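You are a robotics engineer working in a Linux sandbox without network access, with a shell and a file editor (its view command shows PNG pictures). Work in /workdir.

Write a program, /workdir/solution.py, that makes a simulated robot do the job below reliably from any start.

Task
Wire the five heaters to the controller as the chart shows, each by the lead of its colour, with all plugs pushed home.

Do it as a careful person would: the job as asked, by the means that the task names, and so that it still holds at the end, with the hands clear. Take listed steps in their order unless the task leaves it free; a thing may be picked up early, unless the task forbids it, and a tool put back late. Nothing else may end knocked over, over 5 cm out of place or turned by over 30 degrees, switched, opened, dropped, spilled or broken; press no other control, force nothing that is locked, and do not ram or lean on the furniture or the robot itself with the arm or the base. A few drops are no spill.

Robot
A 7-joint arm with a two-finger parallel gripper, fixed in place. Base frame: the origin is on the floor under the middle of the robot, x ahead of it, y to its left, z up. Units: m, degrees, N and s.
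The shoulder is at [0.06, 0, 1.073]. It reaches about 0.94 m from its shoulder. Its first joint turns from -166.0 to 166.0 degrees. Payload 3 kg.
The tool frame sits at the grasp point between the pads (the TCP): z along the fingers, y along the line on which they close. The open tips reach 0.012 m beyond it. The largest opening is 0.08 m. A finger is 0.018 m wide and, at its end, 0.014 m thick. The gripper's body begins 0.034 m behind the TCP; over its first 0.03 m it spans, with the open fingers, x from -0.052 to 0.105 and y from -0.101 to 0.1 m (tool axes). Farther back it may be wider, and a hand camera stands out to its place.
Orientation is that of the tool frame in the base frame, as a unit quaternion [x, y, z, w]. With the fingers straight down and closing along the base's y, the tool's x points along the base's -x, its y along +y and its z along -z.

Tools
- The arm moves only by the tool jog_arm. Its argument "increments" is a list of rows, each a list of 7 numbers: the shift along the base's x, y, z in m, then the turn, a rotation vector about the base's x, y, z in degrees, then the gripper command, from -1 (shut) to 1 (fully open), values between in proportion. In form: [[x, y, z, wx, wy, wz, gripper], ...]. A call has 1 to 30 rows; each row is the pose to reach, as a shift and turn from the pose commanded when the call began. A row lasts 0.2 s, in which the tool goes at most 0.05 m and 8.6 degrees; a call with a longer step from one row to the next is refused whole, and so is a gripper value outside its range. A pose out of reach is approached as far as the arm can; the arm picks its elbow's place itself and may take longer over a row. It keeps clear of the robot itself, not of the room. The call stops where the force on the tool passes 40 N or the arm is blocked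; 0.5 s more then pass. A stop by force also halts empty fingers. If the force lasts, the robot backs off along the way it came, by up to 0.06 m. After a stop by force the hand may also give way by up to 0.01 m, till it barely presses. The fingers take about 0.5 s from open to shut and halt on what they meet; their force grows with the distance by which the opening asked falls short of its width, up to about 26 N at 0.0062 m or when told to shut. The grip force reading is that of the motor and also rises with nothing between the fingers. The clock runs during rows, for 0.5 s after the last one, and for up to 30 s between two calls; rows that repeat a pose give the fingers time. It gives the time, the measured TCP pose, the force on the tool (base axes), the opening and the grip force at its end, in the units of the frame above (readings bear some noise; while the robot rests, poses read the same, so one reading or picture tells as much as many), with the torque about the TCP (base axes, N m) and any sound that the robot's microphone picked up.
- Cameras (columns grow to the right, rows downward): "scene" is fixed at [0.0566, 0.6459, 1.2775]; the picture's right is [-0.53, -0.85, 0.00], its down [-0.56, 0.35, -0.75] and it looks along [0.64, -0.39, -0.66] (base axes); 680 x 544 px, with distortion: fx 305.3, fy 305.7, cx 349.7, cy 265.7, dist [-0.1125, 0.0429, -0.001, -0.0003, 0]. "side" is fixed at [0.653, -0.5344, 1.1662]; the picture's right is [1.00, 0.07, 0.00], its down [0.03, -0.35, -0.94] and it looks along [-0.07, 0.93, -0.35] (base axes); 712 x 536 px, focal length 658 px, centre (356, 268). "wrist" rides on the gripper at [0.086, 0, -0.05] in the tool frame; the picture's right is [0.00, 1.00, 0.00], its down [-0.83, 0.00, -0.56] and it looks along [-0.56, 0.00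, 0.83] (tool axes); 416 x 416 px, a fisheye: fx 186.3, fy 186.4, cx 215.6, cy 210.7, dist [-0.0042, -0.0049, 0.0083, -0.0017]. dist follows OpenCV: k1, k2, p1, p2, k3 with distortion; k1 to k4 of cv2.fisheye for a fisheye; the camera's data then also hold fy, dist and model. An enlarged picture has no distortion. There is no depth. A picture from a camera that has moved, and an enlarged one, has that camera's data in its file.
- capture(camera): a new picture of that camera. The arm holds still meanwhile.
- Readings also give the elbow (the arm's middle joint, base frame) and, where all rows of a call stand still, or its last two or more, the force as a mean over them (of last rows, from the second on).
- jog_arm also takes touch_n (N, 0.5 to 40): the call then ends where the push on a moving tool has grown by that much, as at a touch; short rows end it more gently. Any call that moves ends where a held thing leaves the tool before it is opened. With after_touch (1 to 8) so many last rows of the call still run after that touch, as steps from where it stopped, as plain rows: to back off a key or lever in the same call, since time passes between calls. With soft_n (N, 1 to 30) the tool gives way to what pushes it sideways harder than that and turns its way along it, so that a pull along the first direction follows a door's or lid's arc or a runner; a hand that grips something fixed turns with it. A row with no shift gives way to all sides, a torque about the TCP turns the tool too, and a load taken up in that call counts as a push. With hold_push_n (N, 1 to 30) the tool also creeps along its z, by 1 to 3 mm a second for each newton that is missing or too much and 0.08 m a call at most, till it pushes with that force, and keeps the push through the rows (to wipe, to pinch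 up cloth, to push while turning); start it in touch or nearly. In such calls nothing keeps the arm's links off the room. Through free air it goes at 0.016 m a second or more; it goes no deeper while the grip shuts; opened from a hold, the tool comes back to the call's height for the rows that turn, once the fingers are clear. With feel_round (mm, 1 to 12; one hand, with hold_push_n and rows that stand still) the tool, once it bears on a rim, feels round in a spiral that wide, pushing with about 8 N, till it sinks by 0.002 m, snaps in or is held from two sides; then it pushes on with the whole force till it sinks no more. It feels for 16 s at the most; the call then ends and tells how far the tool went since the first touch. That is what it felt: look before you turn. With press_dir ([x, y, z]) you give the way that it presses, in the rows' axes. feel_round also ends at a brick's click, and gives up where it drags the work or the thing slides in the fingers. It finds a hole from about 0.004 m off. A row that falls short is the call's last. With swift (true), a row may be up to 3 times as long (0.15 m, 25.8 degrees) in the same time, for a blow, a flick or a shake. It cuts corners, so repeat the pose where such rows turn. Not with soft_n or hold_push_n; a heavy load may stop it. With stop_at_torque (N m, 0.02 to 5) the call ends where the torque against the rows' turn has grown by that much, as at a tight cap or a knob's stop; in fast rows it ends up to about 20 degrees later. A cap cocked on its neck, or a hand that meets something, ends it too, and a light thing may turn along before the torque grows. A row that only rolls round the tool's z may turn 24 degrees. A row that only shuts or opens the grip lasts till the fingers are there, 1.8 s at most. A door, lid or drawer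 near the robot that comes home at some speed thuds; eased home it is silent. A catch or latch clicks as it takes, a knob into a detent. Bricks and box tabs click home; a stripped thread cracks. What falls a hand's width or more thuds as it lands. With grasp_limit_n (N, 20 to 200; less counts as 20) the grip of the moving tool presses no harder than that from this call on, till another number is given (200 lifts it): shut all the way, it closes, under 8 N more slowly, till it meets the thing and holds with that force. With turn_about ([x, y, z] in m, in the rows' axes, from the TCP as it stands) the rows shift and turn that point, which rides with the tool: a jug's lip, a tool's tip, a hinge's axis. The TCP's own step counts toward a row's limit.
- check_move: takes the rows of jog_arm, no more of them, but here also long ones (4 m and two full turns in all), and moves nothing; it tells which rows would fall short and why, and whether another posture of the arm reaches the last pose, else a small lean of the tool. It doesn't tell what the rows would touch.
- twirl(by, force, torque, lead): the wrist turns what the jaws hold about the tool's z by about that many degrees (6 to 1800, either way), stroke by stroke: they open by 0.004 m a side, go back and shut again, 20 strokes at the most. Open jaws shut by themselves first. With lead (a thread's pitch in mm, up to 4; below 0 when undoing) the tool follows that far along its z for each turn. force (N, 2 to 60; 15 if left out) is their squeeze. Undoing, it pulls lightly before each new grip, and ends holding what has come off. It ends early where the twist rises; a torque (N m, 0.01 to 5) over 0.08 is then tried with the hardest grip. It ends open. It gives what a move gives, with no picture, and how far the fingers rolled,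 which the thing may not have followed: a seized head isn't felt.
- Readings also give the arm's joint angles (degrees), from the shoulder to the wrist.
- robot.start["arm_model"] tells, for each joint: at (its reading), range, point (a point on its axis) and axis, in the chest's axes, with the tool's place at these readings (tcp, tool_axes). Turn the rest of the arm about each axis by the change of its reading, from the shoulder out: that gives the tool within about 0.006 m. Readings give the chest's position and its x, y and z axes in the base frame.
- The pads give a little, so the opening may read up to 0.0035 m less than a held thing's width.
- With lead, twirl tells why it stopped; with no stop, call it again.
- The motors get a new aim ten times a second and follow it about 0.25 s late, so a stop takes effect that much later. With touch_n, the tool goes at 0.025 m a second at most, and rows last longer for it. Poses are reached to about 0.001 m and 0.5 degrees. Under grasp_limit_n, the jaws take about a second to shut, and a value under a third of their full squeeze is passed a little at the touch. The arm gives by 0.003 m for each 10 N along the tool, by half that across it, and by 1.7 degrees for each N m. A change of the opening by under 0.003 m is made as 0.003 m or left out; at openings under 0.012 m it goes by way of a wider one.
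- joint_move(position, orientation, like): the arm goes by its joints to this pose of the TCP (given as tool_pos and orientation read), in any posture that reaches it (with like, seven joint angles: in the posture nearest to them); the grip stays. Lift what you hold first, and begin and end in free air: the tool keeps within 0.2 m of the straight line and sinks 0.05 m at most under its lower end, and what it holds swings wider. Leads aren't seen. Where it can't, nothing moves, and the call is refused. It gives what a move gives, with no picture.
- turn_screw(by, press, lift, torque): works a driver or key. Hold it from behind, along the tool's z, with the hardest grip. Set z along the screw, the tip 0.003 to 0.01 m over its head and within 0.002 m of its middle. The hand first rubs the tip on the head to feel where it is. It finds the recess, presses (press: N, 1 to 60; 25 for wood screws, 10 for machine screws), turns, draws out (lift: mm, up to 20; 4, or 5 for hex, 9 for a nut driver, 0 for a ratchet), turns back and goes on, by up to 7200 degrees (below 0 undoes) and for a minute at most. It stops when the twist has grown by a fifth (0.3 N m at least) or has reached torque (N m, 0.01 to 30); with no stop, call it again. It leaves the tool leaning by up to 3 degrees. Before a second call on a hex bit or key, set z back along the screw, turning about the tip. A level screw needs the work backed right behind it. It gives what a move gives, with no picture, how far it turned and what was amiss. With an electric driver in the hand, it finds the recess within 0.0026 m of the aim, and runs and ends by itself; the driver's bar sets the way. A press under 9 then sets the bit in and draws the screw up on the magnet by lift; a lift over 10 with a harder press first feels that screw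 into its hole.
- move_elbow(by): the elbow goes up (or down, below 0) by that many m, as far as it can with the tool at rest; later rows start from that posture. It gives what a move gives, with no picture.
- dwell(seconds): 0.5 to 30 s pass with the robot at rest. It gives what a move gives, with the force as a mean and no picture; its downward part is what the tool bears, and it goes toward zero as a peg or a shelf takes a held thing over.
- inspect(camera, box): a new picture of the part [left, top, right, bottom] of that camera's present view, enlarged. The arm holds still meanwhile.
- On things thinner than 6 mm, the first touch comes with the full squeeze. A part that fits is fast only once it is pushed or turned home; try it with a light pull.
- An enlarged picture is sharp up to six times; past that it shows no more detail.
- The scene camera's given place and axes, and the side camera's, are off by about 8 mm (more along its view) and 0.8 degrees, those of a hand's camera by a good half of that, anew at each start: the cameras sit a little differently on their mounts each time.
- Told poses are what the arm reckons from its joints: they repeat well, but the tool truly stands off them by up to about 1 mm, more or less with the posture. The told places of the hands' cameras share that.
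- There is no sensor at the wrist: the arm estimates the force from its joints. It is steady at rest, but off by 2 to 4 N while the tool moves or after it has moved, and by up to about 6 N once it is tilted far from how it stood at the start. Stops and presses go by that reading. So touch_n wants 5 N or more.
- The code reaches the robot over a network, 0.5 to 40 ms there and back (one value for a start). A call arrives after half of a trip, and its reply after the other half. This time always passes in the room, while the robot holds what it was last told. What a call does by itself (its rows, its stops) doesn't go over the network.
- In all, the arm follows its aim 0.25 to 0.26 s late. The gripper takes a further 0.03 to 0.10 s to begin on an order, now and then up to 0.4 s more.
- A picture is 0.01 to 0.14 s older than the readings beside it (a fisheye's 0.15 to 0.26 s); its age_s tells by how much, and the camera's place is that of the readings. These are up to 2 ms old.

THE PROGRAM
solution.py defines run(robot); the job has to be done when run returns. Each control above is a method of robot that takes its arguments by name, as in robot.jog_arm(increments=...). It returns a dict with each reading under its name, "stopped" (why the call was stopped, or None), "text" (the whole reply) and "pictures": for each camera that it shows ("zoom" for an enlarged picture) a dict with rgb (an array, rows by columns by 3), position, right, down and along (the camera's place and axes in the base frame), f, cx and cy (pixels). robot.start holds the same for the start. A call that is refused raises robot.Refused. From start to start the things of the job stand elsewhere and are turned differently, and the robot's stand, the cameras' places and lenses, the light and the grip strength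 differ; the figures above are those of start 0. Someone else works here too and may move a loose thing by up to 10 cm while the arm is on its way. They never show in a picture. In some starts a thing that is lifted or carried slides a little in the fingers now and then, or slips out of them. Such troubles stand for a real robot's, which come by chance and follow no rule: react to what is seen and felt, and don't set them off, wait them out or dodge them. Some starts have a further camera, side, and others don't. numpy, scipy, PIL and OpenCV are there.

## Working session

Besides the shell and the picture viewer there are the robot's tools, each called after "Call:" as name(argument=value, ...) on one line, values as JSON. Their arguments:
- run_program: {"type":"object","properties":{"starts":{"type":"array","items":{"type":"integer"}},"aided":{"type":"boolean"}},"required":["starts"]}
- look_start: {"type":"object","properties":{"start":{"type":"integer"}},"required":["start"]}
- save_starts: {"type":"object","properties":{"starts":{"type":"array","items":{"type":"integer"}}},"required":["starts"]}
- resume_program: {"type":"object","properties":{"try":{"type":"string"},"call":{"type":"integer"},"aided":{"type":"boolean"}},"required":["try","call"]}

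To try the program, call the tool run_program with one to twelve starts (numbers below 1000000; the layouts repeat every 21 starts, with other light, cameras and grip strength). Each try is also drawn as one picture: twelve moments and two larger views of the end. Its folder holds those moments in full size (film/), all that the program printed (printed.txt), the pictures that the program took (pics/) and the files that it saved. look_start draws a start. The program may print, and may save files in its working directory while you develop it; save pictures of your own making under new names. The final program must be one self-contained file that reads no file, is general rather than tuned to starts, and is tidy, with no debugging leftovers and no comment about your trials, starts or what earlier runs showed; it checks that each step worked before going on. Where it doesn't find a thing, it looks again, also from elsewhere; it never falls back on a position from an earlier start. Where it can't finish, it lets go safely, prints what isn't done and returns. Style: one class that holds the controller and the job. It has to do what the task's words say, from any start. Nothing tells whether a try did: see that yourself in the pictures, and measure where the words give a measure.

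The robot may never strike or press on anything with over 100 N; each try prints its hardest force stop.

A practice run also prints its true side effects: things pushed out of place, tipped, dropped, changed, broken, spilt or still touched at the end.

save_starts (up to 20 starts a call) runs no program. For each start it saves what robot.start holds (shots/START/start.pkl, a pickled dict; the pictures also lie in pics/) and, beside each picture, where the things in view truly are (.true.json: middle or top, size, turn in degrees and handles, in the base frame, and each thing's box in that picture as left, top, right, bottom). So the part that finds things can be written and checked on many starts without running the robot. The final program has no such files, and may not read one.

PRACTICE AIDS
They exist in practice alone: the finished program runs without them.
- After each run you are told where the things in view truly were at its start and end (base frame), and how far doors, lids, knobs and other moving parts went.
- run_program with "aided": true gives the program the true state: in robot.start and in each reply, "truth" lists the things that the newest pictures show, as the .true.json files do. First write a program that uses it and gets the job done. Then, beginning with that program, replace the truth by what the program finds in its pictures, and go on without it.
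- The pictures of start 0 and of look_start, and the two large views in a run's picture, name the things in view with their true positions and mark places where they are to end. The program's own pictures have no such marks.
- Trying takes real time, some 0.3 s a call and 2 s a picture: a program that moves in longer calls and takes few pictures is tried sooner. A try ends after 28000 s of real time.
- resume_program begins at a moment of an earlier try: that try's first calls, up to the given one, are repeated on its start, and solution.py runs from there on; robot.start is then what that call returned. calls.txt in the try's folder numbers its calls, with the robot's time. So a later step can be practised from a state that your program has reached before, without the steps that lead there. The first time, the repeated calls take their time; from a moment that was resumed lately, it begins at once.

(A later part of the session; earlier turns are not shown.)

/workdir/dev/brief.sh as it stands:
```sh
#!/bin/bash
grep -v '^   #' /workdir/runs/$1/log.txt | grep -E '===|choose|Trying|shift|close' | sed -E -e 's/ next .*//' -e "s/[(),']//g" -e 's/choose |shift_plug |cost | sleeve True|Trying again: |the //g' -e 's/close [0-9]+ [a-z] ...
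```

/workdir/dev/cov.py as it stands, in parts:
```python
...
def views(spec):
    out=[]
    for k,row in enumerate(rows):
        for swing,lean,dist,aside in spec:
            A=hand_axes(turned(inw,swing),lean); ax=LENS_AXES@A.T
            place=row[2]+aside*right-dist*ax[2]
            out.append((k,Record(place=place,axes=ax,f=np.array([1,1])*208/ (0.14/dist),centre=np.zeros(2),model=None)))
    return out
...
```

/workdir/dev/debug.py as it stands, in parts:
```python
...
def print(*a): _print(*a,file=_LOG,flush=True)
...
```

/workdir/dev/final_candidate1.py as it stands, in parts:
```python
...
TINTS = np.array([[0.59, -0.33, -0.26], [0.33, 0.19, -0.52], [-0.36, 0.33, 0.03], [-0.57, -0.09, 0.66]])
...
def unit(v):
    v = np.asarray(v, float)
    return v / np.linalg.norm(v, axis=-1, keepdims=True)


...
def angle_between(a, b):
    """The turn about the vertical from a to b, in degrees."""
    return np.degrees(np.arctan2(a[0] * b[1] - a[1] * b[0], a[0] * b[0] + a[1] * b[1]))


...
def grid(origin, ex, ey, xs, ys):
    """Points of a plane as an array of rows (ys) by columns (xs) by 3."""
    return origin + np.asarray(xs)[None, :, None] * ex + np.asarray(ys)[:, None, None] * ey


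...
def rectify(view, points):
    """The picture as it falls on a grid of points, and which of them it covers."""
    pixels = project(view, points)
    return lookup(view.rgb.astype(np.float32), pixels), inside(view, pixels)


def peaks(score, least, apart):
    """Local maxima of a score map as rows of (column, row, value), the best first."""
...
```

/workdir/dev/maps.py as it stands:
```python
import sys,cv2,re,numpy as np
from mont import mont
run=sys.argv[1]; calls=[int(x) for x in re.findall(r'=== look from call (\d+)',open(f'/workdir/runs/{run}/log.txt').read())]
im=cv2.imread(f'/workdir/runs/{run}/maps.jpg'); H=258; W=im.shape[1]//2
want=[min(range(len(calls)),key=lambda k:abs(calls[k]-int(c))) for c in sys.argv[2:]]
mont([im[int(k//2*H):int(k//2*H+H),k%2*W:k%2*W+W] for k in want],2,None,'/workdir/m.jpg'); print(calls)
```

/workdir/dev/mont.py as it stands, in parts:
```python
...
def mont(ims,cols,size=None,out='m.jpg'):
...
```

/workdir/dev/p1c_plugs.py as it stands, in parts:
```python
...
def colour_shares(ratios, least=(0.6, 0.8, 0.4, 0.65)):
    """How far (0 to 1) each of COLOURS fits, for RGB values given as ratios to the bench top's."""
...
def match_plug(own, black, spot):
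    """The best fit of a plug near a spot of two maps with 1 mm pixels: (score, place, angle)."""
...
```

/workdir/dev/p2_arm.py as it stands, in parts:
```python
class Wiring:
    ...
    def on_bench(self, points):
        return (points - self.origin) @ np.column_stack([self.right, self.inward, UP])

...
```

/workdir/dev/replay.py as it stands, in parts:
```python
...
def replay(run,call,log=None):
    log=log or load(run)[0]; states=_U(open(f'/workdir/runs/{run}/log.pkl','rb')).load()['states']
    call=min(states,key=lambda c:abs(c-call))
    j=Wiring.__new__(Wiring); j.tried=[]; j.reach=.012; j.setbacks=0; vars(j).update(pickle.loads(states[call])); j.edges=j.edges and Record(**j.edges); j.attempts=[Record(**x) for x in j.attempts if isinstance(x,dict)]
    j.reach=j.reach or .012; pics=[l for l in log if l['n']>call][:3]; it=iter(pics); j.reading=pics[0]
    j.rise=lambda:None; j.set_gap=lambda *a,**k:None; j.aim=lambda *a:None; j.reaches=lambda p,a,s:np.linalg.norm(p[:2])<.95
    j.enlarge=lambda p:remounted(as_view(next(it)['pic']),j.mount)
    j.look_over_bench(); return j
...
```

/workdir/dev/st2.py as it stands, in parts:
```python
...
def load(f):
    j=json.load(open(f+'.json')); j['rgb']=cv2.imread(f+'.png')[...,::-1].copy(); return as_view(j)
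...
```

```bash
cd /workdir/dev; cat mont.py; cat > pv.py <<'E'
import sys,pickle,cv2,numpy as np
from mont import mont
L=pickle.load(open(f'/workdir/runs/{sys.argv[1]}/log.pkl','rb'))['log']
ims=[]
for c in sys.argv[2:]:
    e=min(L,key=lambda e:abs(e['n']-int(c))); im=cv2.imdecode(e['pic']['rgb'],1)[::-1,::-1,::-1].copy()
    im=cv2.convertScaleAbs(cv2.resize(im,(500,500),interpolation=cv2.INTER_AREA),alpha=1.3); cv2.putText(im,str(e['n']),(4,24),0,0.9,(255,0,255),2); ims.append(im)
mont(ims,3,None,'/workdir/m.jpg')
E
python pv.py 032_start98 478 483 528 546 601 616
```

```text
import sys,cv2,numpy as np
def mont(ims,cols,size=None,out='m.jpg'):
    ims=[cv2.imread(i) if isinstance(i,str) else i for i in ims]
    if size: ims=[cv2.resize(i,None,fx=size/max(i.shape[:2]),fy=size/max(i.shape[:2]),interpolation=cv2.INTER_AREA if size<max(i.shape[:2]) else cv2.INTER_CUBIC) for i in ims]
    H=max(i.shape[0] for i in ims);W=max(i.shape[1] for i in ims)
    rows=(len(ims)+cols-1)//cols
    o=np.zeros((rows*H,cols*W,3),np.uint8)
    for k,i in enumerate(ims):
        if i.ndim==2: i=np.dstack([i]*3)
        o[k//cols*H:k//cols*H+i.shape[0],k%cols*W:k%cols*W+i.shape[1]]=i
    cv2.imwrite(out,o,[cv2.IMWRITE_JPEG_QUALITY,90] if out.endswith('jpg') else [])
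if __name__=='__main__':
    mont(sys.argv[3:],int(sys.argv[1]),int(sys.argv[2]) or None,'/workdir/m.jpg')
```

View /workdir/m.jpg

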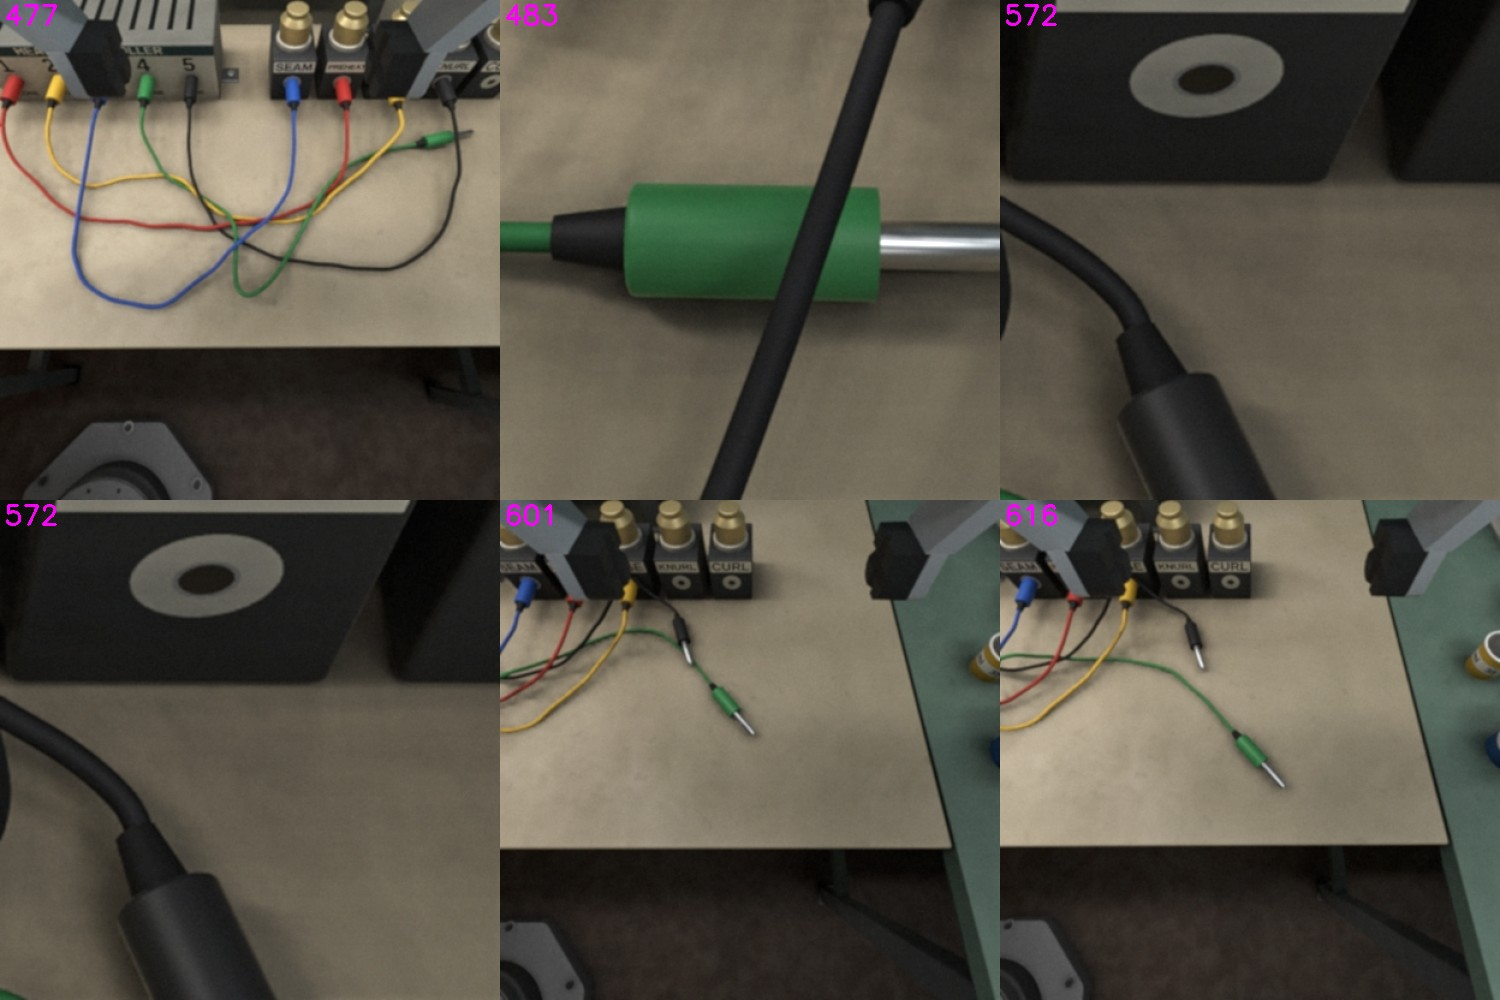

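```bash
cd /workdir; dev/brief.sh 032_start102 | head -48 | cut -c1-170; cd dev; python maps.py 032_start102 38 115 170 190 240 260 400 470 500 560 850 980
```

```text
36 | plug_in blue 1 barrel 2.12 |  [ 474.3 -199. 7.5] yaw -88.5 pitch -0.0 sup [0.88 0.94] 
70 | plug_in black 0 barrel 0.12 |  [ 406.7 -138.6 7.5] yaw -98.3 pitch -0.0 sup [0.6 0.79] 
105 | black 1 lengthwise 3.52 |  [-12.7 -29.4 7.5] yaw 83.6 pitch -0.0 sup [0.42 0.55] sleeve False | black plug is not where it was seen. 
117 | black 1 lengthwise 3.52 |  [-12.5 -29.7 7.5] yaw 83.5 pitch -0.0 sup [0.42 0.55] sleeve False | black plug is not where it was seen. 
129 | black 1 barrel 0.12 |  [-178.1 -62.6 7.5] yaw 102.8 pitch 0.0 sup [0.8 0.8] | there is no grip on black plug. 
141 | plug_in red 1 barrel 0.28 |  [ 346.9 -187.2 7.5] yaw -91.7 pitch -0.0 sup [0.85 0.72] 
171 | black 1 cable 4.96 | -> [228 -155 7] 63 | fingers did not take hold. 
187 | green 0 cable 8.45 | -> [197 -105 7] 70 
207 | green 0 lengthwise 2.36 |  [224.1 -65.5 7.5] yaw 55.7 pitch 0.0 sup [0.91 0.8 ] | -> [244 -185 7] 56 | something is under fingers. 
223 | green 0 lengthwise 2.57 |  [224.2 -65.7 7.5] yaw 55.7 pitch 0.0 sup [0.9 0.92] | -> [244 -185 7] 56 | something is under fingers. 
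239 | black 1 barrel 0.12 |  [-178.5 -71.2 7.5] yaw 111.4 pitch 0.0 sup [0.79 0.84] | -> [61 -145 7] 91 
259 | green 0 cable 4.81 | -> [165 -125 7] -45 
278 | plug_in green 0 barrel 0.12 |  [ 158.2 -171.8 9.5] yaw -84.0 pitch -5.9 sup [0.79 0.86] 
308 | plug_in blue 0 barrel 1.12 |  [-100.6 -196.1 7.5] yaw 86.8 pitch -0.0 sup [0.84 0.94] 
339 | plug_in yellow 0 barrel 0.12 |  [-201.3 -138.2 7.5] yaw 99.0 pitch 0.0 sup [0.73 0.87] 
370 | plug_in red 0 barrel 0.12 |  [-192.8 -240.1 7.5] yaw 103.2 pitch -0.0 sup [0.87 0.97] 
401 | black 1 cable 3.99 | -> [339 -135 7] 66 | lead was caught or lost on way. 
421 | yellow 1 lengthwise 1.68 |  [354.5 -24.7 7.5] yaw -81.7 pitch -0.0 sup [1. 0.99] | -> [354 -135 7] -82 
441 | plug_in yellow 1 barrel 0.12 |  [ 361.6 -134.2 7.5] yaw -117.9 pitch -0.0 sup [0.89 0.78] 
472 | green 1 barrel 2.95 |  [ 475.3 -156.1 7.5] yaw -71.5 pitch -0.0 sup [0.77 0.75] | -> [495 -205 7] -71 
494 | green 1 barrel 2.7 |  [ 496. -205.3 7.5] yaw -75.3 pitch -0.0 sup [0.79 0.7 ] | -> [476 -175 7] -75 
515 | green 1 barrel 2.12 |  [ 477. -177.9 7.5] yaw -74.2 pitch -0.0 sup [0.83 0.75] | -> [457 -145 7] -74 
536 | green 1 barrel 2.81 |  [ 457.1 -145.9 7.5] yaw -72.0 pitch -0.0 sup [0.79 0.68] | -> [477 -195 7] -72 
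558 | black 1 lengthwise 2.23 |  [ 508.6 -187.3 7.5] yaw -74.5 pitch -0.0 sup [0.36 0.2 ] sleeve False | black plug is not where it was seen. 
571 | green 1 barrel 2.12 |  [ 478.4 -194.5 7.5] yaw -74.5 pitch -0.0 sup [0.77 0.74] | -> [458 -165 7] -74 
593 | green 1 barrel 1.87 |  [ 460.5 -167. 7.5] yaw -72.1 pitch 0.0 sup [0.82 0.69] | -> [481 -215 7] -72 
615 | black 1 lengthwise 2.15 |  [ 513.8 -211.3 11.5] yaw -75.5 pitch 0.5 sup [0.35 0.36] sleeve False | black plug is not where it was seen. 
628 | green 1 barrel 3.38 |  [ 480.7 -214.6 7.5] yaw -74.4 pitch -0.0 sup [0.79 0.71] | -> [461 -185 7] -74 
651 | black 1 lengthwise 2.22 |  [ 490.3 -179.4 7.5] yaw -75.1 pitch -0.0 sup [0.31 0.37] sleeve False | black plug is not where it was seen. 
664 | green 1 cable 4.94 | -> [423 -175 7] -107 
684 | plug_in black 1 barrel 0.12 |  [111.1 -74.2 7.5] yaw 9.2 pitch 0.0 sup [0.14 0.28] | black plug is not where it was seen. 
696 | no lead can be taken. 
704 | green 1 barrel 0.12 |  [ 429. -145.9 7.5] yaw -100.4 pitch -0.0 sup [0.76 0.99] | -> [469 -185 7] -100 
725 | black 1 lengthwise 1.88 |  [ 500.4 -191. 7.5] yaw -99.9 pitch 0.0 sup [0.37 0.23] sleeve False | black plug is not where it was seen. 
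738 | black 1 lengthwise 1.95 |  [ 45.9 -161.4 11.5] yaw 145.4 pitch 26.4 sup [0.23 0.8 ] sleeve False | black plug is not where it was seen. 
750 | black 1 lengthwise 1.7 |  [ 107.1 -147.5 7.5] yaw 156.6 pitch 0.0 sup [0.44 0.36] sleeve False | black plug is not where it was seen. 
762 | black 1 lengthwise 1.88 |  [ 44.3 -159.2 7.5] yaw 122.9 pitch 0.0 sup [0.2 0.69] sleeve False | black plug is not where it was seen. 
774 | green 1 cable 4.46 | -> [470 -145 7] -95 
792 | green 1 barrel 2.12 |  [ 468.7 -147.9 7.5] yaw -99.8 pitch -0.0 sup [0.83 0.95] | -> [469 -205 7] -100 
813 | plug_in black 1 barrel 1.12 |  [ 48.2 -155.8 7.5] yaw -56.1 pitch 0.0 sup [0.21 0.48] | black plug is not where it was seen. 
825 | green 1 barrel 2.12 |  [ 469.2 -207.6 7.5] yaw -101.1 pitch -0.0 sup [0.79 0.94] | -> [489 -175 7] -101 
845 | plug_in black 1 barrel 1.12 |  [ 47.9 -154.2 7.5] yaw -44.2 pitch 0.0 sup [0.31 0.4 ] | lead was caught or lost on way. 
867 | plug_in black 1 barrel 1.12 |  [ 39.9 -179.4 7.5] yaw -41.4 pitch -0.0 sup [0.52 0.76] sleeve False | black plug is not where it was seen. 
879 | plug_in black 1 barrel 1.13 |  [ 38.5 -179.4 7.5] yaw -41.6 pitch -0.0 sup [0.5 0.58] sleeve False | black plug is not where it was seen. 
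892 | plug_in black 1 barrel 0.12 |  [ 40.2 -179.3 7.5] yaw -41.7 pitch -0.0 sup [0.5 0.82] sleeve False | black plug is not where it was seen. 
905 | green 1 barrel 0.12 |  [ 386.5 -154.8 7.5] yaw -92.1 pitch -0.0 sup [0.76 0.68] | -> [466 -135 7] -92 
926 | black 1 lengthwise 1.99 |  [ 497.9 -138.2 7.5] yaw -90.4 pitch -0.0 sup [0.37 0.45] sleeve False | black plug is not where it was seen. 
939 | plug_in black 1 barrel 0.12 |  [ 51.2 -181.1 7.5] yaw -33.7 pitch -0.0 sup [0.46 0.81] sleeve False | black plug is not where it was seen. 
[36, 70, 105, 117, 129, 141, 171, 187, 207, 223, 239, 259, 278, 308, 339, 370, 401, 421, 441, 472, 494, 515, 536, 558, 571, 593, 615, 628, 651, 664, 684, 696, 704, 725, 738, 750, 762, 774, 792, 813, 825, 845, 867, 879, 892, 905, 926, 939, 951, 963, 975, 997, 1013, 1017, 1020, 1023, 1026, 1029, 1032, 1034, 1036, 1038, 1040, 1042, 1044, 1046, 1048, 1050, 1052, 1054, 1056, 1058, 1060, 1062, 1064, 1066, 1068, 1070, 1072, 1074]
```

View /workdir/m.jpg

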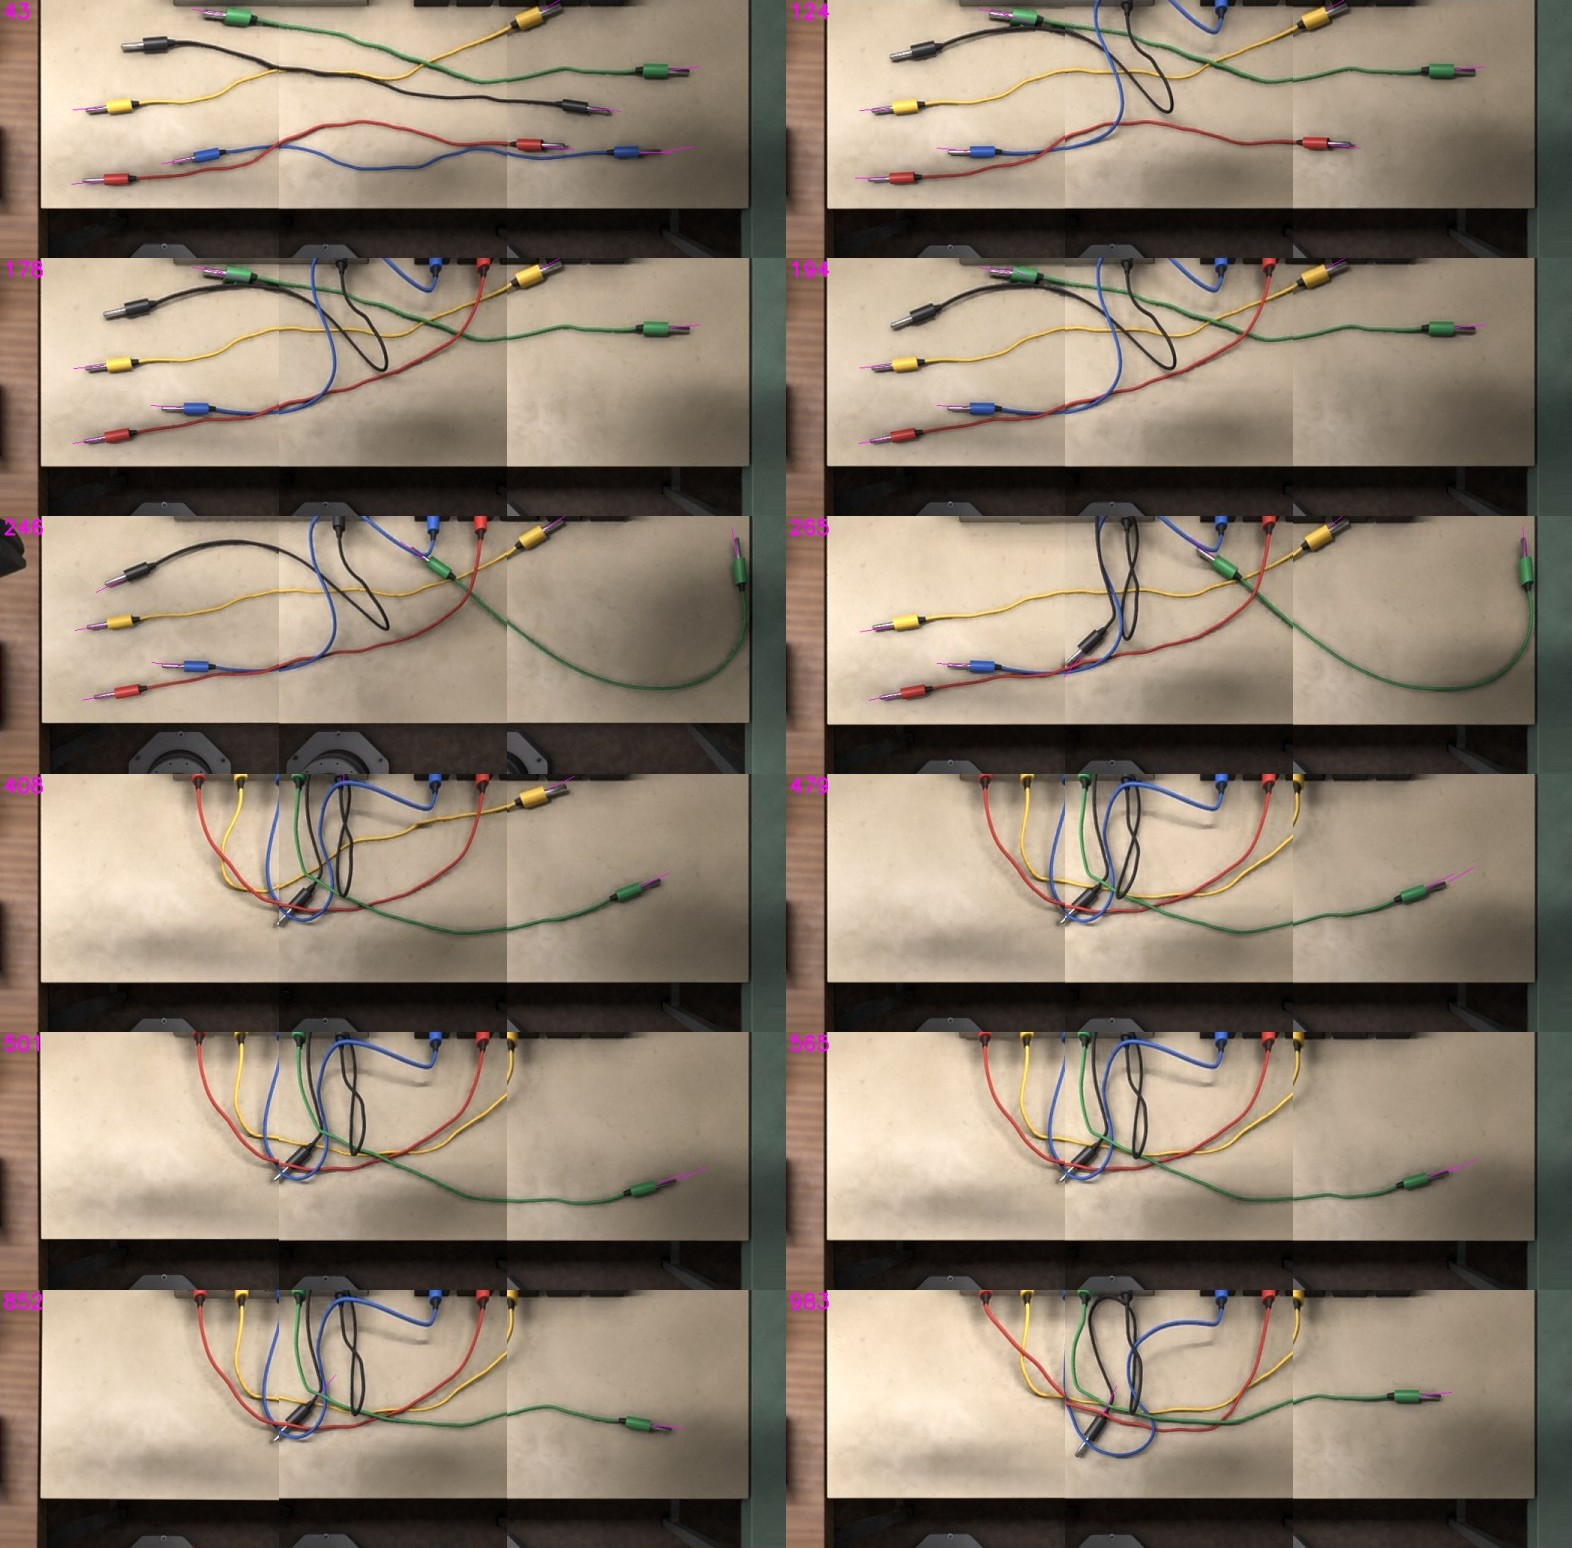

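```bash
cd /workdir; grep -E "^plugs" runs/032_start102/log.txt | head -6 | grep -oE "black[01] [^|]*" | tr '\n' '|'; echo; cat dev/replay.py; cat dev/bs.py | head -30; ls runs | wc -l; du -sh runs
```

```text
black1 [505, -202, 7] -80 |black0 [407, -139, 7] -95|black0 [405, -139, 7] -95 |black1 [543, -95, 7] -80|black1 [-12, -31, 7] 75|black1 [-12, -32, 7] 75|black1 [-175, -65, 7] 110|black1 [-12, -32, 7] 75|
"""replay.py RUN CALL...: plan from the pictures of a logged look."""
import sys,time,pickle; sys.path.insert(0,'/workdir')
for f in ('p1_head','p1b_chart','p1c_plugs','p2_arm'): exec(open(f'/workdir/dev/{f}.py').read())
from dev.lg import *
from dev.lg import _U
Wiring.unwind=lambda s:None; Wiring.approach=lambda *a:None
def replay(run,call,log=None):
    log=log or load(run)[0]; states=_U(open(f'/workdir/runs/{run}/log.pkl','rb')).load()['states']
    call=min(states,key=lambda c:abs(c-call))
    j=Wiring.__new__(Wiring); j.tried=[]; j.reach=.012; j.setbacks=0; vars(j).update(pickle.loads(states[call])); j.edges=j.edges and Record(**j.edges); j.attempts=[Record(**x) for x in j.attempts if isinstance(x,dict)]
    j.reach=j.reach or .012; pics=[l for l in log if l['n']>call][:3]; it=iter(pics); j.reading=pics[0]
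    j.rise=lambda:None; j.set_gap=lambda *a,**k:None; j.aim=lambda *a:None; j.reaches=lambda p,a,s:np.linalg.norm(p[:2])<.95
    j.enlarge=lambda p:remounted(as_view(next(it)['pic']),j.mount)
    j.look_over_bench(); return j
pl=lambda j,p:f"{p.colour}{p.end[1]} {(j.on_bench(p.centre)*1000).round().astype(int).tolist()} {angle_between(j.inward,p.axis):.0f}"
if __name__=='__main__':
    log=load(sys.argv[1])[0]
    for c in sys.argv[2:]:
        j=replay(sys.argv[1],int(c),log); t=time.time()
        print(c,' | '.join(pl(j,p) for p in j.scene.plugs))
        for e in j.next_ends():
            for cost,act,p,kinds in j.options(e): print('   ',e,cost,act.__name__,p.end,[round(min([g.cost for g in k(p)],default=99),2) for k in kinds])
        k,a=j.choose(); d=np.linalg.norm(a.args[1].tcp-a.args[0].centre); print('  ->',k.action,k.end,k.kind,(j.on_bench(a.args[1].tcp)*1000).round(),round(a.args[1].cost,2),pl(j,j.resting_place(a.args[0],d*(d>.08))) if k.action=='shift_plug' else '',round(time.time()-t,1),'s')
import pickle,sys,json,glob,os
src=''.join(open('/workdir/dev/'+f).read() for f in('p1_head.py','p1b_chart.py','p1c_plugs.py')); exec(src)
def ld(f):
    j=json.load(open(f+'.json')); j['rgb']=cv2.imread(f+'.png')[...,::-1].copy(); return as_view(j)
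done=set()
for d in sorted(glob.glob('runs/*_start*'))[::-1]:
    n=int(d.split('start')[1].split('_')[0]) if d.split('start')[1].isdigit() else None
    if n is None or n in done or not os.path.exists(d+'/log.pkl') or not os.path.exists(d+'/pics/000_scene.png'): continue
    st=pickle.load(open(d+'/log.pkl','rb')).get('state',{})
    if st.get('origin') is None: continue
    done.add(n)
    b=find_bundle([s for c in('scene','wrist','side') if os.path.exists(f'{d}/pics/000_{c}.png') for s in find_strands(ld(f'{d}/pics/000_{c}'))])
    if b is None: print(n,n%21,None); continue
    print(n,n%21,'s %.3f t %.3f ang %.0f'%((b[0]-st['origin'])@st['right'],(b[0]-st['origin'])@st['inward'],angle_between(st['inward'],b[1])),'z %.4f'%st['origin'][2], 'bench heading %.0f'%angle_between([1,0,0],st['inward']))
98
4.3G	runs
```

```bash
cd /workdir/dev; cat > k1.py <<'E'
from replay import *
from mont import mont
ims=[]
for run,call in [('032_start102',36),('032_start95',105),('032_start84',36)]:
    j=replay(run,call); sc=j.scene
    st=np.array(sorted(sc.views)); near=np.abs(j.on_bench(sc.points[0])[:,:1]-st).argmin(1)
    im=np.concatenate([rectify(sc.views[x],sc.points[:,near==k])[0] for k,x in enumerate(st)],1)
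    print(run,j.ground)
    a=cv2.convertScaleAbs(im[::-1,:,::-1],alpha=190/j.ground.max()); b=(sc.maps['black'][::-1]*255).astype(np.uint8)
    ims+=[a[:270,40:1000],b[:270,40:1000]]
    spots=peaks(cv2.GaussianBlur(sc.maps['black'],(0,0),5,borderType=cv2.BORDER_CONSTANT),0.3,6)[:12]
    for s in spots:
        m=match_plug(sc.maps['black'],sc.maps['black'],s[:2]); x,y=m[1].astype(int)
        print('  ',(j.on_bench(sc.points[min(y,343),x])*1000).round(),round(s[2],2),round(m[0],2), (im[y-1:y+2,x-1:x+2].mean((0,1))/j.ground).round(2))
mont(ims,2,None,'/workdir/m.jpg')
E
python k1.py
```

```text
032_start102 [146.3438 132.2188 112.9385]
   [ 407. -140.    7.] 0.91 1.02 [0.25 0.26 0.32]
   [-152.  -59.    7.] 0.84 0.93 [0.27 0.29 0.33]
   [ 504. -203.    7.] 0.78 1.07 [0.28 0.29 0.29]
   [544. -96.   7.] 0.69 0.96 [0.26 0.26 0.26]
   [372. -17.   7.] 0.63 0.74 [0.23 0.23 0.22]
   [ 437. -147.    7.] 0.58 0.94 [0.32 0.33 0.35]
   [484. -93.   7.] 0.53 0.64 [0.19 0.34 0.26]
   [ 380. -193.    7.] 0.52 0.65 [0.37 0.39 0.46]
   [ 388. -190.    7.] 0.5 0.64 [0.42 0.46 0.54]
   [-16. -27.   7.] 0.49 0.56 [0.31 0.41 0.35]
   [ 446. -202.    7.] 0.48 0.55 [0.21 0.26 0.43]
   [-194. -236.    7.] 0.44 0.29 [0.96 0.4  0.45]
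032_start95 [133.9062 120.3438  96.8618]
   [ 410. -138.    7.] 0.88 1.44 [0.3  0.32 0.38]
   [-152.  -57.    7.] 0.84 1.22 [0.3  0.31 0.36]
   [219. -26.   7.] 0.57 0.46 [0.4  0.52 0.94]
   [-177.  -49.    7.] 0.5 0.76 [0.87 0.95 1.13]
   [487. -77.   7.] 0.44 0.37 [0.33 0.49 0.39]
   [-29. -54.   7.] 0.31 0.3 [0.25 0.27 0.25]
   [ 272. -121.    7.] 0.3 0.47 [0.33 0.48 0.95]
032_start84 [94.6162 81.6523 62.7812]
   [ 487. -149.    7.] 0.93 1.33 [0.25 0.28 0.33]
   [ -81. -167.    7.] 0.89 1.34 [0.34 0.38 0.46]
   [469. -78.   7.] 0.5 0.54 [0.3  0.54 0.39]
   [ 482. -223.    7.] 0.48 0.6 [0.29 0.35 0.57]
   [529. -81.   7.] 0.44 0.68 [0.24 0.23 0.19]
   [374. -26.   7.] 0.39 0.38 [0.41 0.4  0.34]
   [ 379. -183.    7.] 0.37 0.34 [0.44 0.5  0.57]
   [-29. -66.   7.] 0.35 0.47 [0.28 0.48 0.31]
   [ 544. -224.    7.] 0.34 0.59 [0.38 0.38 0.37]
   [-206. -197.    7.] 0.33 0.21 [0.98 0.38 0.4 ]
   [ -24. -235.    7.] 0.31 0.32 [0.28 0.42 0.88]
```

View /workdir/m.jpg

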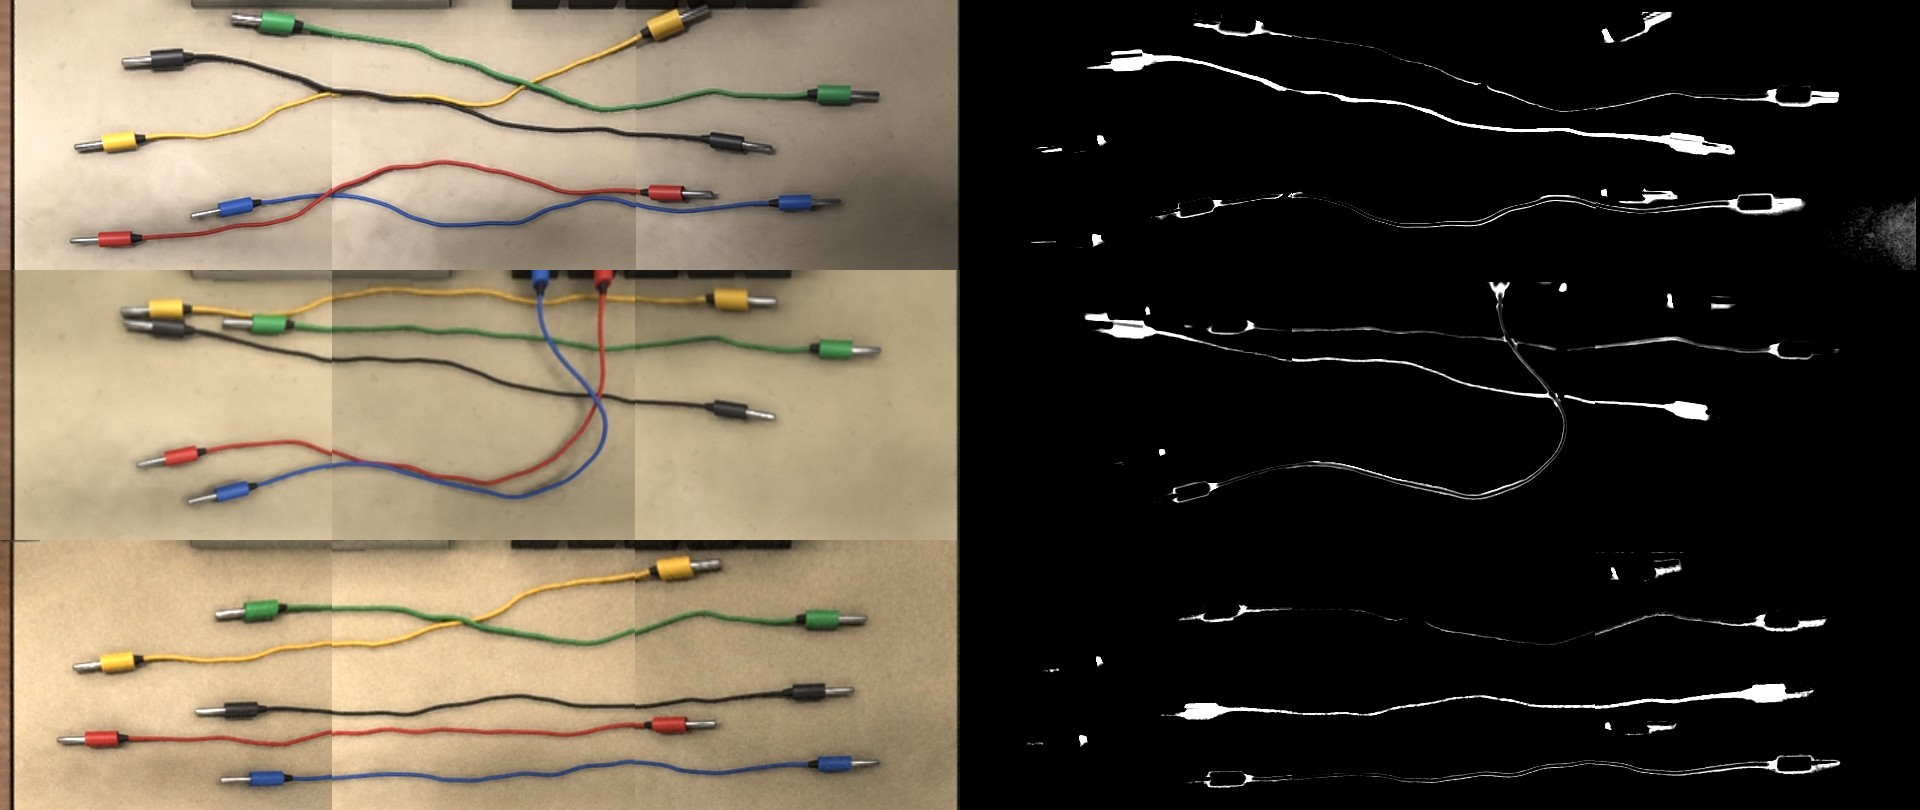

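```bash
cd /workdir/dev; nproc; free -g | head -2; df -h /workdir | tail -1; cat > mkmaps.py <<'E'
from replay import *
import glob,os,re
from multiprocessing import Pool
def one(run):
    out=f'/workdir/cache/{run}.pkl'
    if os.path.exists(out): return 0
    try:
        log=load(run)[0]; P=_U(open(f'/workdir/runs/{run}/log.pkl','rb')).load(); states=P['states']; R=[]
        for call in sorted(states):
            nxt=min([c for c in states if c>call]+[1e9])
            pics=[l for l in log if call<l['n']<=nxt]
            if len(pics)<3: continue
            j=replay(run,call,log); sc=j.scene
            st=np.array(sorted(sc.views)); near=np.abs(j.on_bench(sc.points[0])[:,:1]-st).argmin(1)
            im=np.concatenate([rectify(sc.views[x],sc.points[:,near==k])[0] for k,x in enumerate(st)],1)
            closes=[(n[2],j.on_bench(n[3]),angle_between(j.inward,n[4]),n[5]) for n in P['notes'] if n[0]=='close' and call<n[1]<=nxt]
            R.append(dict(run=run,call=call,im=np.clip(im+.5,0,255).astype(np.uint8),ground=j.ground,edges=vars(j.edges),corner=j.on_bench(sc.points[0,0]),seams=np.nonzero(np.diff(near))[0]+1,seated=set(j.seated),sockets={k:j.on_bench(v) for k,v in j.sockets.items()},
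                          plugs=[(p.end,j.on_bench(p.centre),angle_between(j.inward,p.axis)) for p in sc.plugs],closes=closes))
            if len(R)>=24: break
        pickle.dump(R,open(out,'wb')); return len(R)
    except Exception as e: return repr(e)[:60]
os.makedirs('/workdir/cache',exist_ok=True)
runs=[os.path.basename(d) for d in sorted(glob.glob('/workdir/runs/*_start*')) if os.path.exists(d+'/log.pkl') and int(os.path.basename(d)[:3])>=15]
with Pool(os.cpu_count()) as p: print(list(zip([r.replace('_start','/') for r in runs],p.map(one,runs,1))))
E
OMP_NUM_THREADS=1 timeout 570 python mkmaps.py | cut -c1-1500
```

```text
2
               total        used        free      shared  buff/cache   available
Mem:               3           0           3           0           0           3
/dev/vda        252G  6.2G   76G   8% /
[('015/13', 'NameError("name \'_U\' is not defined")'), ('015/14', 'NameError("name \'_U\' is not defined")'), ('015/15', 'NameError("name \'_U\' is not defined")'), ('015/18', 'NameError("name \'_U\' is not defined")'), ('015/5', 'NameError("name \'_U\' is not defined")'), ('015/9', 'NameError("name \'_U\' is not defined")'), ('016/13', 'NameError("name \'_U\' is not defined")'), ('017/14', 'NameError("name \'_U\' is not defined")'), ('018/14', 'NameError("name \'_U\' is not defined")'), ('019/14', 'NameError("name \'_U\' is not defined")'), ('020/14', 'NameError("name \'_U\' is not defined")'), ('021/18', 'NameError("name \'_U\' is not defined")'), ('022/18', 'NameError("name \'_U\' is not defined")'), ('023/18', 'NameError("name \'_U\' is not defined")'), ('024/1', 'NameError("name \'_U\' is not defined")'), ('024/2', 'NameError("name \'_U\' is not defined")'), ('024/3', 'NameError("name \'_U\' is not defined")'), ('024/4', 'NameError("name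 \'_U\' is not defined")'), ('024/6', 'NameError("name \'_U\' is not defined")'), ('024/7', 'NameError("name \'_U\' is not defined")'), ('025/13', 'NameError("name \'_U\' is not defined")'), ('025/15', 'NameError("name \'_U\' is not defined")'), ('025/2', 'NameError("name \'_U\' is not defined")'), ('025/4', 'NameError("name \'_U\' is not defined")'), ('026/21', 'NameError("name \'_U\' is not defined")'), ('026/23', 'NameError("name \'_U\' is not defined")'), ('026/25', 'NameError("name \'_U\' is not defined")'), ('026/29', 'NameError("n
```

```bash
cd /workdir/dev; sed -i 's/^from replay import \*/from replay import *\nfrom replay import _U/' mkmaps.py; OMP_NUM_THREADS=1 timeout 570 python mkmaps.py | tr -d "'" | cut -c1-1200; du -sh ../cache
```

```text
[(015/13, 15), (015/14, 24), (015/15, 24), (015/18, 24), (015/5, 20), (015/9, 15), (016/13, 1), (017/14, 1), (018/14, 1), (019/14, 1), (020/14, 1), (021/18, 0), (022/18, 0), (023/18, 0), (024/1, 14), (024/2, 0), (024/3, 15), (024/4, 24), (024/6, 17), (024/7, 14), (025/13, 2), (025/15, 2), (025/2, 2), (025/4, 2), (026/21, 12), (026/23, 15), (026/25, 13), (026/29, 24), (026/31, 13), (026/32, 15), (026/33, 17), (026/37, 17), (026/38, 13), (026/40, 24), (027/47, 13), (027/50, 14), (027/51, 13), (027/55, 24), (027/56, 13), (027/57, 15), (027/60, 14), (027/61, 0), (028/61, 17), (028/64, 20), (028/65, 16), (028/66, 15), (028/67, 14), (028/69, 9), (028/70, 14), (028/73, 13), (028/76, 20), (028/82, 24), (029/69, 5), (030/29, 1), (030/64, 1), (030/76, 1), (030/82, 1), (031/0, 24), (031/66, 24), (031/70, 24), (032/100, 19), (032/101, 13), (032/102, 24), (032/84, 13), (032/89, 13), (032/90, 15), (032/92, 14), (032/93, 14), (032/95, 19), (032/96, 12), (032/98, 24), (032/99, 15)]
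957M	../cache
```

```bash
cd /workdir/dev; cat > k2.py <<'E'
import sys,glob,pickle,os
for f in ('p1_head','p1b_chart','p1c_plugs'): exec(open(f'/workdir/dev/{f}.py').read())
from multiprocessing import Pool
def geom(r):
    H,W=r['im'].shape[:2]; P=grid(r['corner'],*np.eye(3)[:2],np.arange(W)*.001,np.arange(H)*.001).astype(np.float32); e=r['edges']
    return P,np.max([e['left']-P[...,0],P[...,0]-e['right'],e['front']-P[...,1]],0)
def evened(ratios):
    light=cv2.medianBlur(cv2.convertScaleAbs(ratios[::4,::4].mean(2),alpha=128),15)
    return ratios/np.clip(cv2.resize(light,ratios.shape[1::-1])/128,0.6,1.3)[...,None]
def cands(P,own,black):
    spots=peaks(cv2.GaussianBlur(own,(0,0),5,borderType=cv2.BORDER_CONSTANT),0.4,6)[:12]; found=[]
    for score,(x,y),a in sorted((match_plug(own,black,s[:2]) for s in spots),key=lambda m:-m[0]):
        c=P[0,0]+.001*np.array([x,y,0])
        if all(np.linalg.norm(c-f[1])>.02 for f in found): found.append((score,c,(np.degrees(a)-90+180)%360-180))
    return found
def variants(r):
    P,outside=geom(r); ratios=r['im'].astype(np.float32)/r['ground'].astype(np.float32)
    ev=np.concatenate([evened(p) for p in np.split(ratios,r['seams'],1)],1).astype(np.float32)
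    ok=~((outside>-0.003)|(P[...,1]>-0.008)); pins=np.zeros(ok.shape,bool)
    for end,c,a in r['plugs']:
        if end[0]!='black':
            d=P-c.astype(np.float32); ax=np.array([-np.sin(np.radians(a)),np.cos(np.radians(a))]); x=d[...,0]*ax[0]+d[...,1]*ax[1]; y=d[...,1]*ax[0]-d[...,0]*ax[1]
            pins|=(x>-.028)&(x<.048)&(np.abs(y)<np.where(np.abs(x)<.017,.009,.005))
    b0=colour_shares(ratios)[...,4]*ok; sh=colour_shares(ev); b1=sh[...,4]*ok
    logs=np.log(ev+.04); br=logs.mean(2); blue=(logs-br[...,None])@unit(TINTS[3]).astype(np.float32)
    b3=(np.clip((-.3-br)/.25,0,1)*np.clip((blue+.0)/.1,0,1)*(1-sh[...,:4].max(2))*ok).astype(np.float32)
    b4=(np.clip((4*np.minimum(blue,.17)-br-1.0)/.3,0,1)*np.clip((-.3-br)/.2,0,1)*(1-sh[...,:4].max(2))*ok).astype(np.float32)
    V=dict(v0=b0,ev=b1,evm=b1*~pins,bl=b3,blm=b3*~pins,b4=b4,b4m=b4*~pins)
    return P,V
def one(f):
    out=[]
    for r in pickle.load(open(f,'rb')):
        n=2-sum(e[0]=='black' for e in r['seated']); taken=[r['sockets'][e] for e in r['seated'] if e[0]=='black']
        if n==0 or len(out)>=14: continue
        P,V=variants(r)
        out.append(dict(run=r['run'],call=r['call'],n=n,closes=r['closes'],c={k:[c for c in cands(P,v,v) if all(np.linalg.norm((c[1]-s)[:2])>.03 for s in taken)][:5] for k,v in V.items()}))
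    return out
if __name__=='__main__':
    with Pool(2) as p: R=sum(p.map(one,sorted(glob.glob('/workdir/cache/0*.pkl')),1),[])
    pickle.dump(R,open('/workdir/cache/k2.res','wb')); print(len(R))
E
time OMP_NUM_THREADS=1 OPENBLAS_NUM_THREADS=1 timeout 570 python k2.py
cat > k3.py <<'E'
import pickle,numpy as np
R=pickle.load(open('/workdir/cache/k2.res','rb'))
K=list(R[0]['c'])
def truth(r):
    cl=[]
    for k in K:
        for s,c,a in r['c'][k]:
            for q in cl:
                if np.linalg.norm(q[0]-c)<.009: q[1]+=s; q[2].append(a); break
            else: cl.append([c,s,[a]])
    return sorted(cl,key=lambda q:-q[1])[:r['n']]
for k in K:
    T=[];F=[];bad=[];flip=0
    for r in R:
        tr=truth(r); t=[max([s for s,c,a in r['c'][k] if np.linalg.norm(c-q[0])<.012],default=0) for q in tr]
        f=max([s for s,c,a in r['c'][k] if all(np.linalg.norm(c-q[0])>.012 for q in tr)],default=0)
        T+=t;F.append(f)
        if t and min(t)<f+.1 and min(t)>0: bad.append(f"{r['run'][1:3]}/{r['run'][9:]}:{r['call']}")
    print(k,'true',np.percentile(T,[1,3,10,50]).round(2),'false',np.percentile(F,[50,90,97,99,100]).round(2),len(bad),' '.join(bad[:14]))
E
python k3.py
```

```text
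651
v0 true [0.95 1.03 1.16 1.36] false [0.67 0.94 1.07 1.12 1.16] 18 15/13:88 25/13:45 26/40:66 26/40:82 27/55:36 27/55:97 28/66:175 28/67:98 31/66:151 32/102:36 32/102:70 32/102:105 32/102:117 32/102:129
ev true [0.86 0.94 1.13 1.37] false [0.46 0.8  1.   1.08 1.12] 8 15/13:132 26/40:82 32/102:105 32/102:117 32/102:129 32/102:141 32/102:171 32/102:187
evm true [0.86 0.94 1.13 1.37] false [0.28 0.78 0.98 1.05 1.09] 7 15/13:132 26/40:82 32/102:105 32/102:117 32/102:141 32/102:171 32/102:187
bl true [0.   0.66 0.79 0.97] false [0.27 0.48 0.63 0.75 0.82] 6 27/55:97 28/82:233 32/102:105 32/102:117 32/102:129 32/102:187
blm true [0.   0.66 0.79 0.97] false [0.27 0.35 0.63 0.75 0.8 ] 5 26/23:185 27/55:97 28/82:233 32/102:117 32/102:187
b4 true [0.   0.21 0.89 1.22] false [0.24 0.46 0.84 0.94 1.03] 3 15/13:132 30/76:36 32/95:121
b4m true [0.   0.21 0.89 1.22] false [0.24 0.29 0.82 0.9  1.03] 3 15/13:132 30/76:36 32/95:121
real	3m38.166s
user	6m21.229s
sys	0m13.801s
```

```bash
cd /workdir/dev; cat > k4.py <<'E'
from k2 import *
from mont import mont
exec(open('k3.py').read().split('for k in K:\n    T')[0])
rows=[]
for r in R:
    tr=truth(r)
    sc=lambda k,p:max([s for s,c,a in r['c'][k] if np.linalg.norm(c-p)<.012],default=0)
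    for q in tr: rows.append((min(sc('b4m',q[0]),sc('evm',q[0])),'T',r,q[0],sc('evm',q[0]),sc('b4m',q[0])))
    for k in('evm','b4m'):
        for s,c,a in r['c'][k]:
            if all(np.linalg.norm(c-q[0])>.012 for q in tr): rows.append((1.7-s,'F',r,c,sc('evm',c),sc('b4m',c)))
rows.sort(key=lambda x:x[0]); seen=[]; ims=[]
for _,kind,r,c,a,b in rows:
    if any(s[0]==r['run'] and np.linalg.norm(s[1]-c)<.02 for s in seen): continue
    seen.append((r['run'],c)); m=[x for x in pickle.load(open(f"/workdir/cache/{r['run']}.pkl",'rb')) if x['call']==r['call']][0]
    P,V=variants(m); x,y=((c-m['corner'])[:2]*1000)
    cut=lambda im:cv2.resize(cv2.getRectSubPix(im,(110,70),(x,y))[::-1],None,fx=2.4,fy=2.4)
    t=np.vstack([cv2.convertScaleAbs(cut(m['im'])[...,::-1],alpha=200/m['ground'].max()),(np.dstack([cut(V['evm']),cut(V['evm']),cut(V['b4m'])])*255).astype(np.uint8)])
    cv2.putText(t,f"{kind} {r['run'][1:3]}/{r['run'][9:]}:{r['call']} {a:.2f} {b:.2f}",(2,14),0,.55,(255,0,255),2); ims.append(t)
    if len(ims)==24: break
mont(ims,6,None,'/workdir/m.jpg')
E
python k4.py
```

```text
(no output)
```

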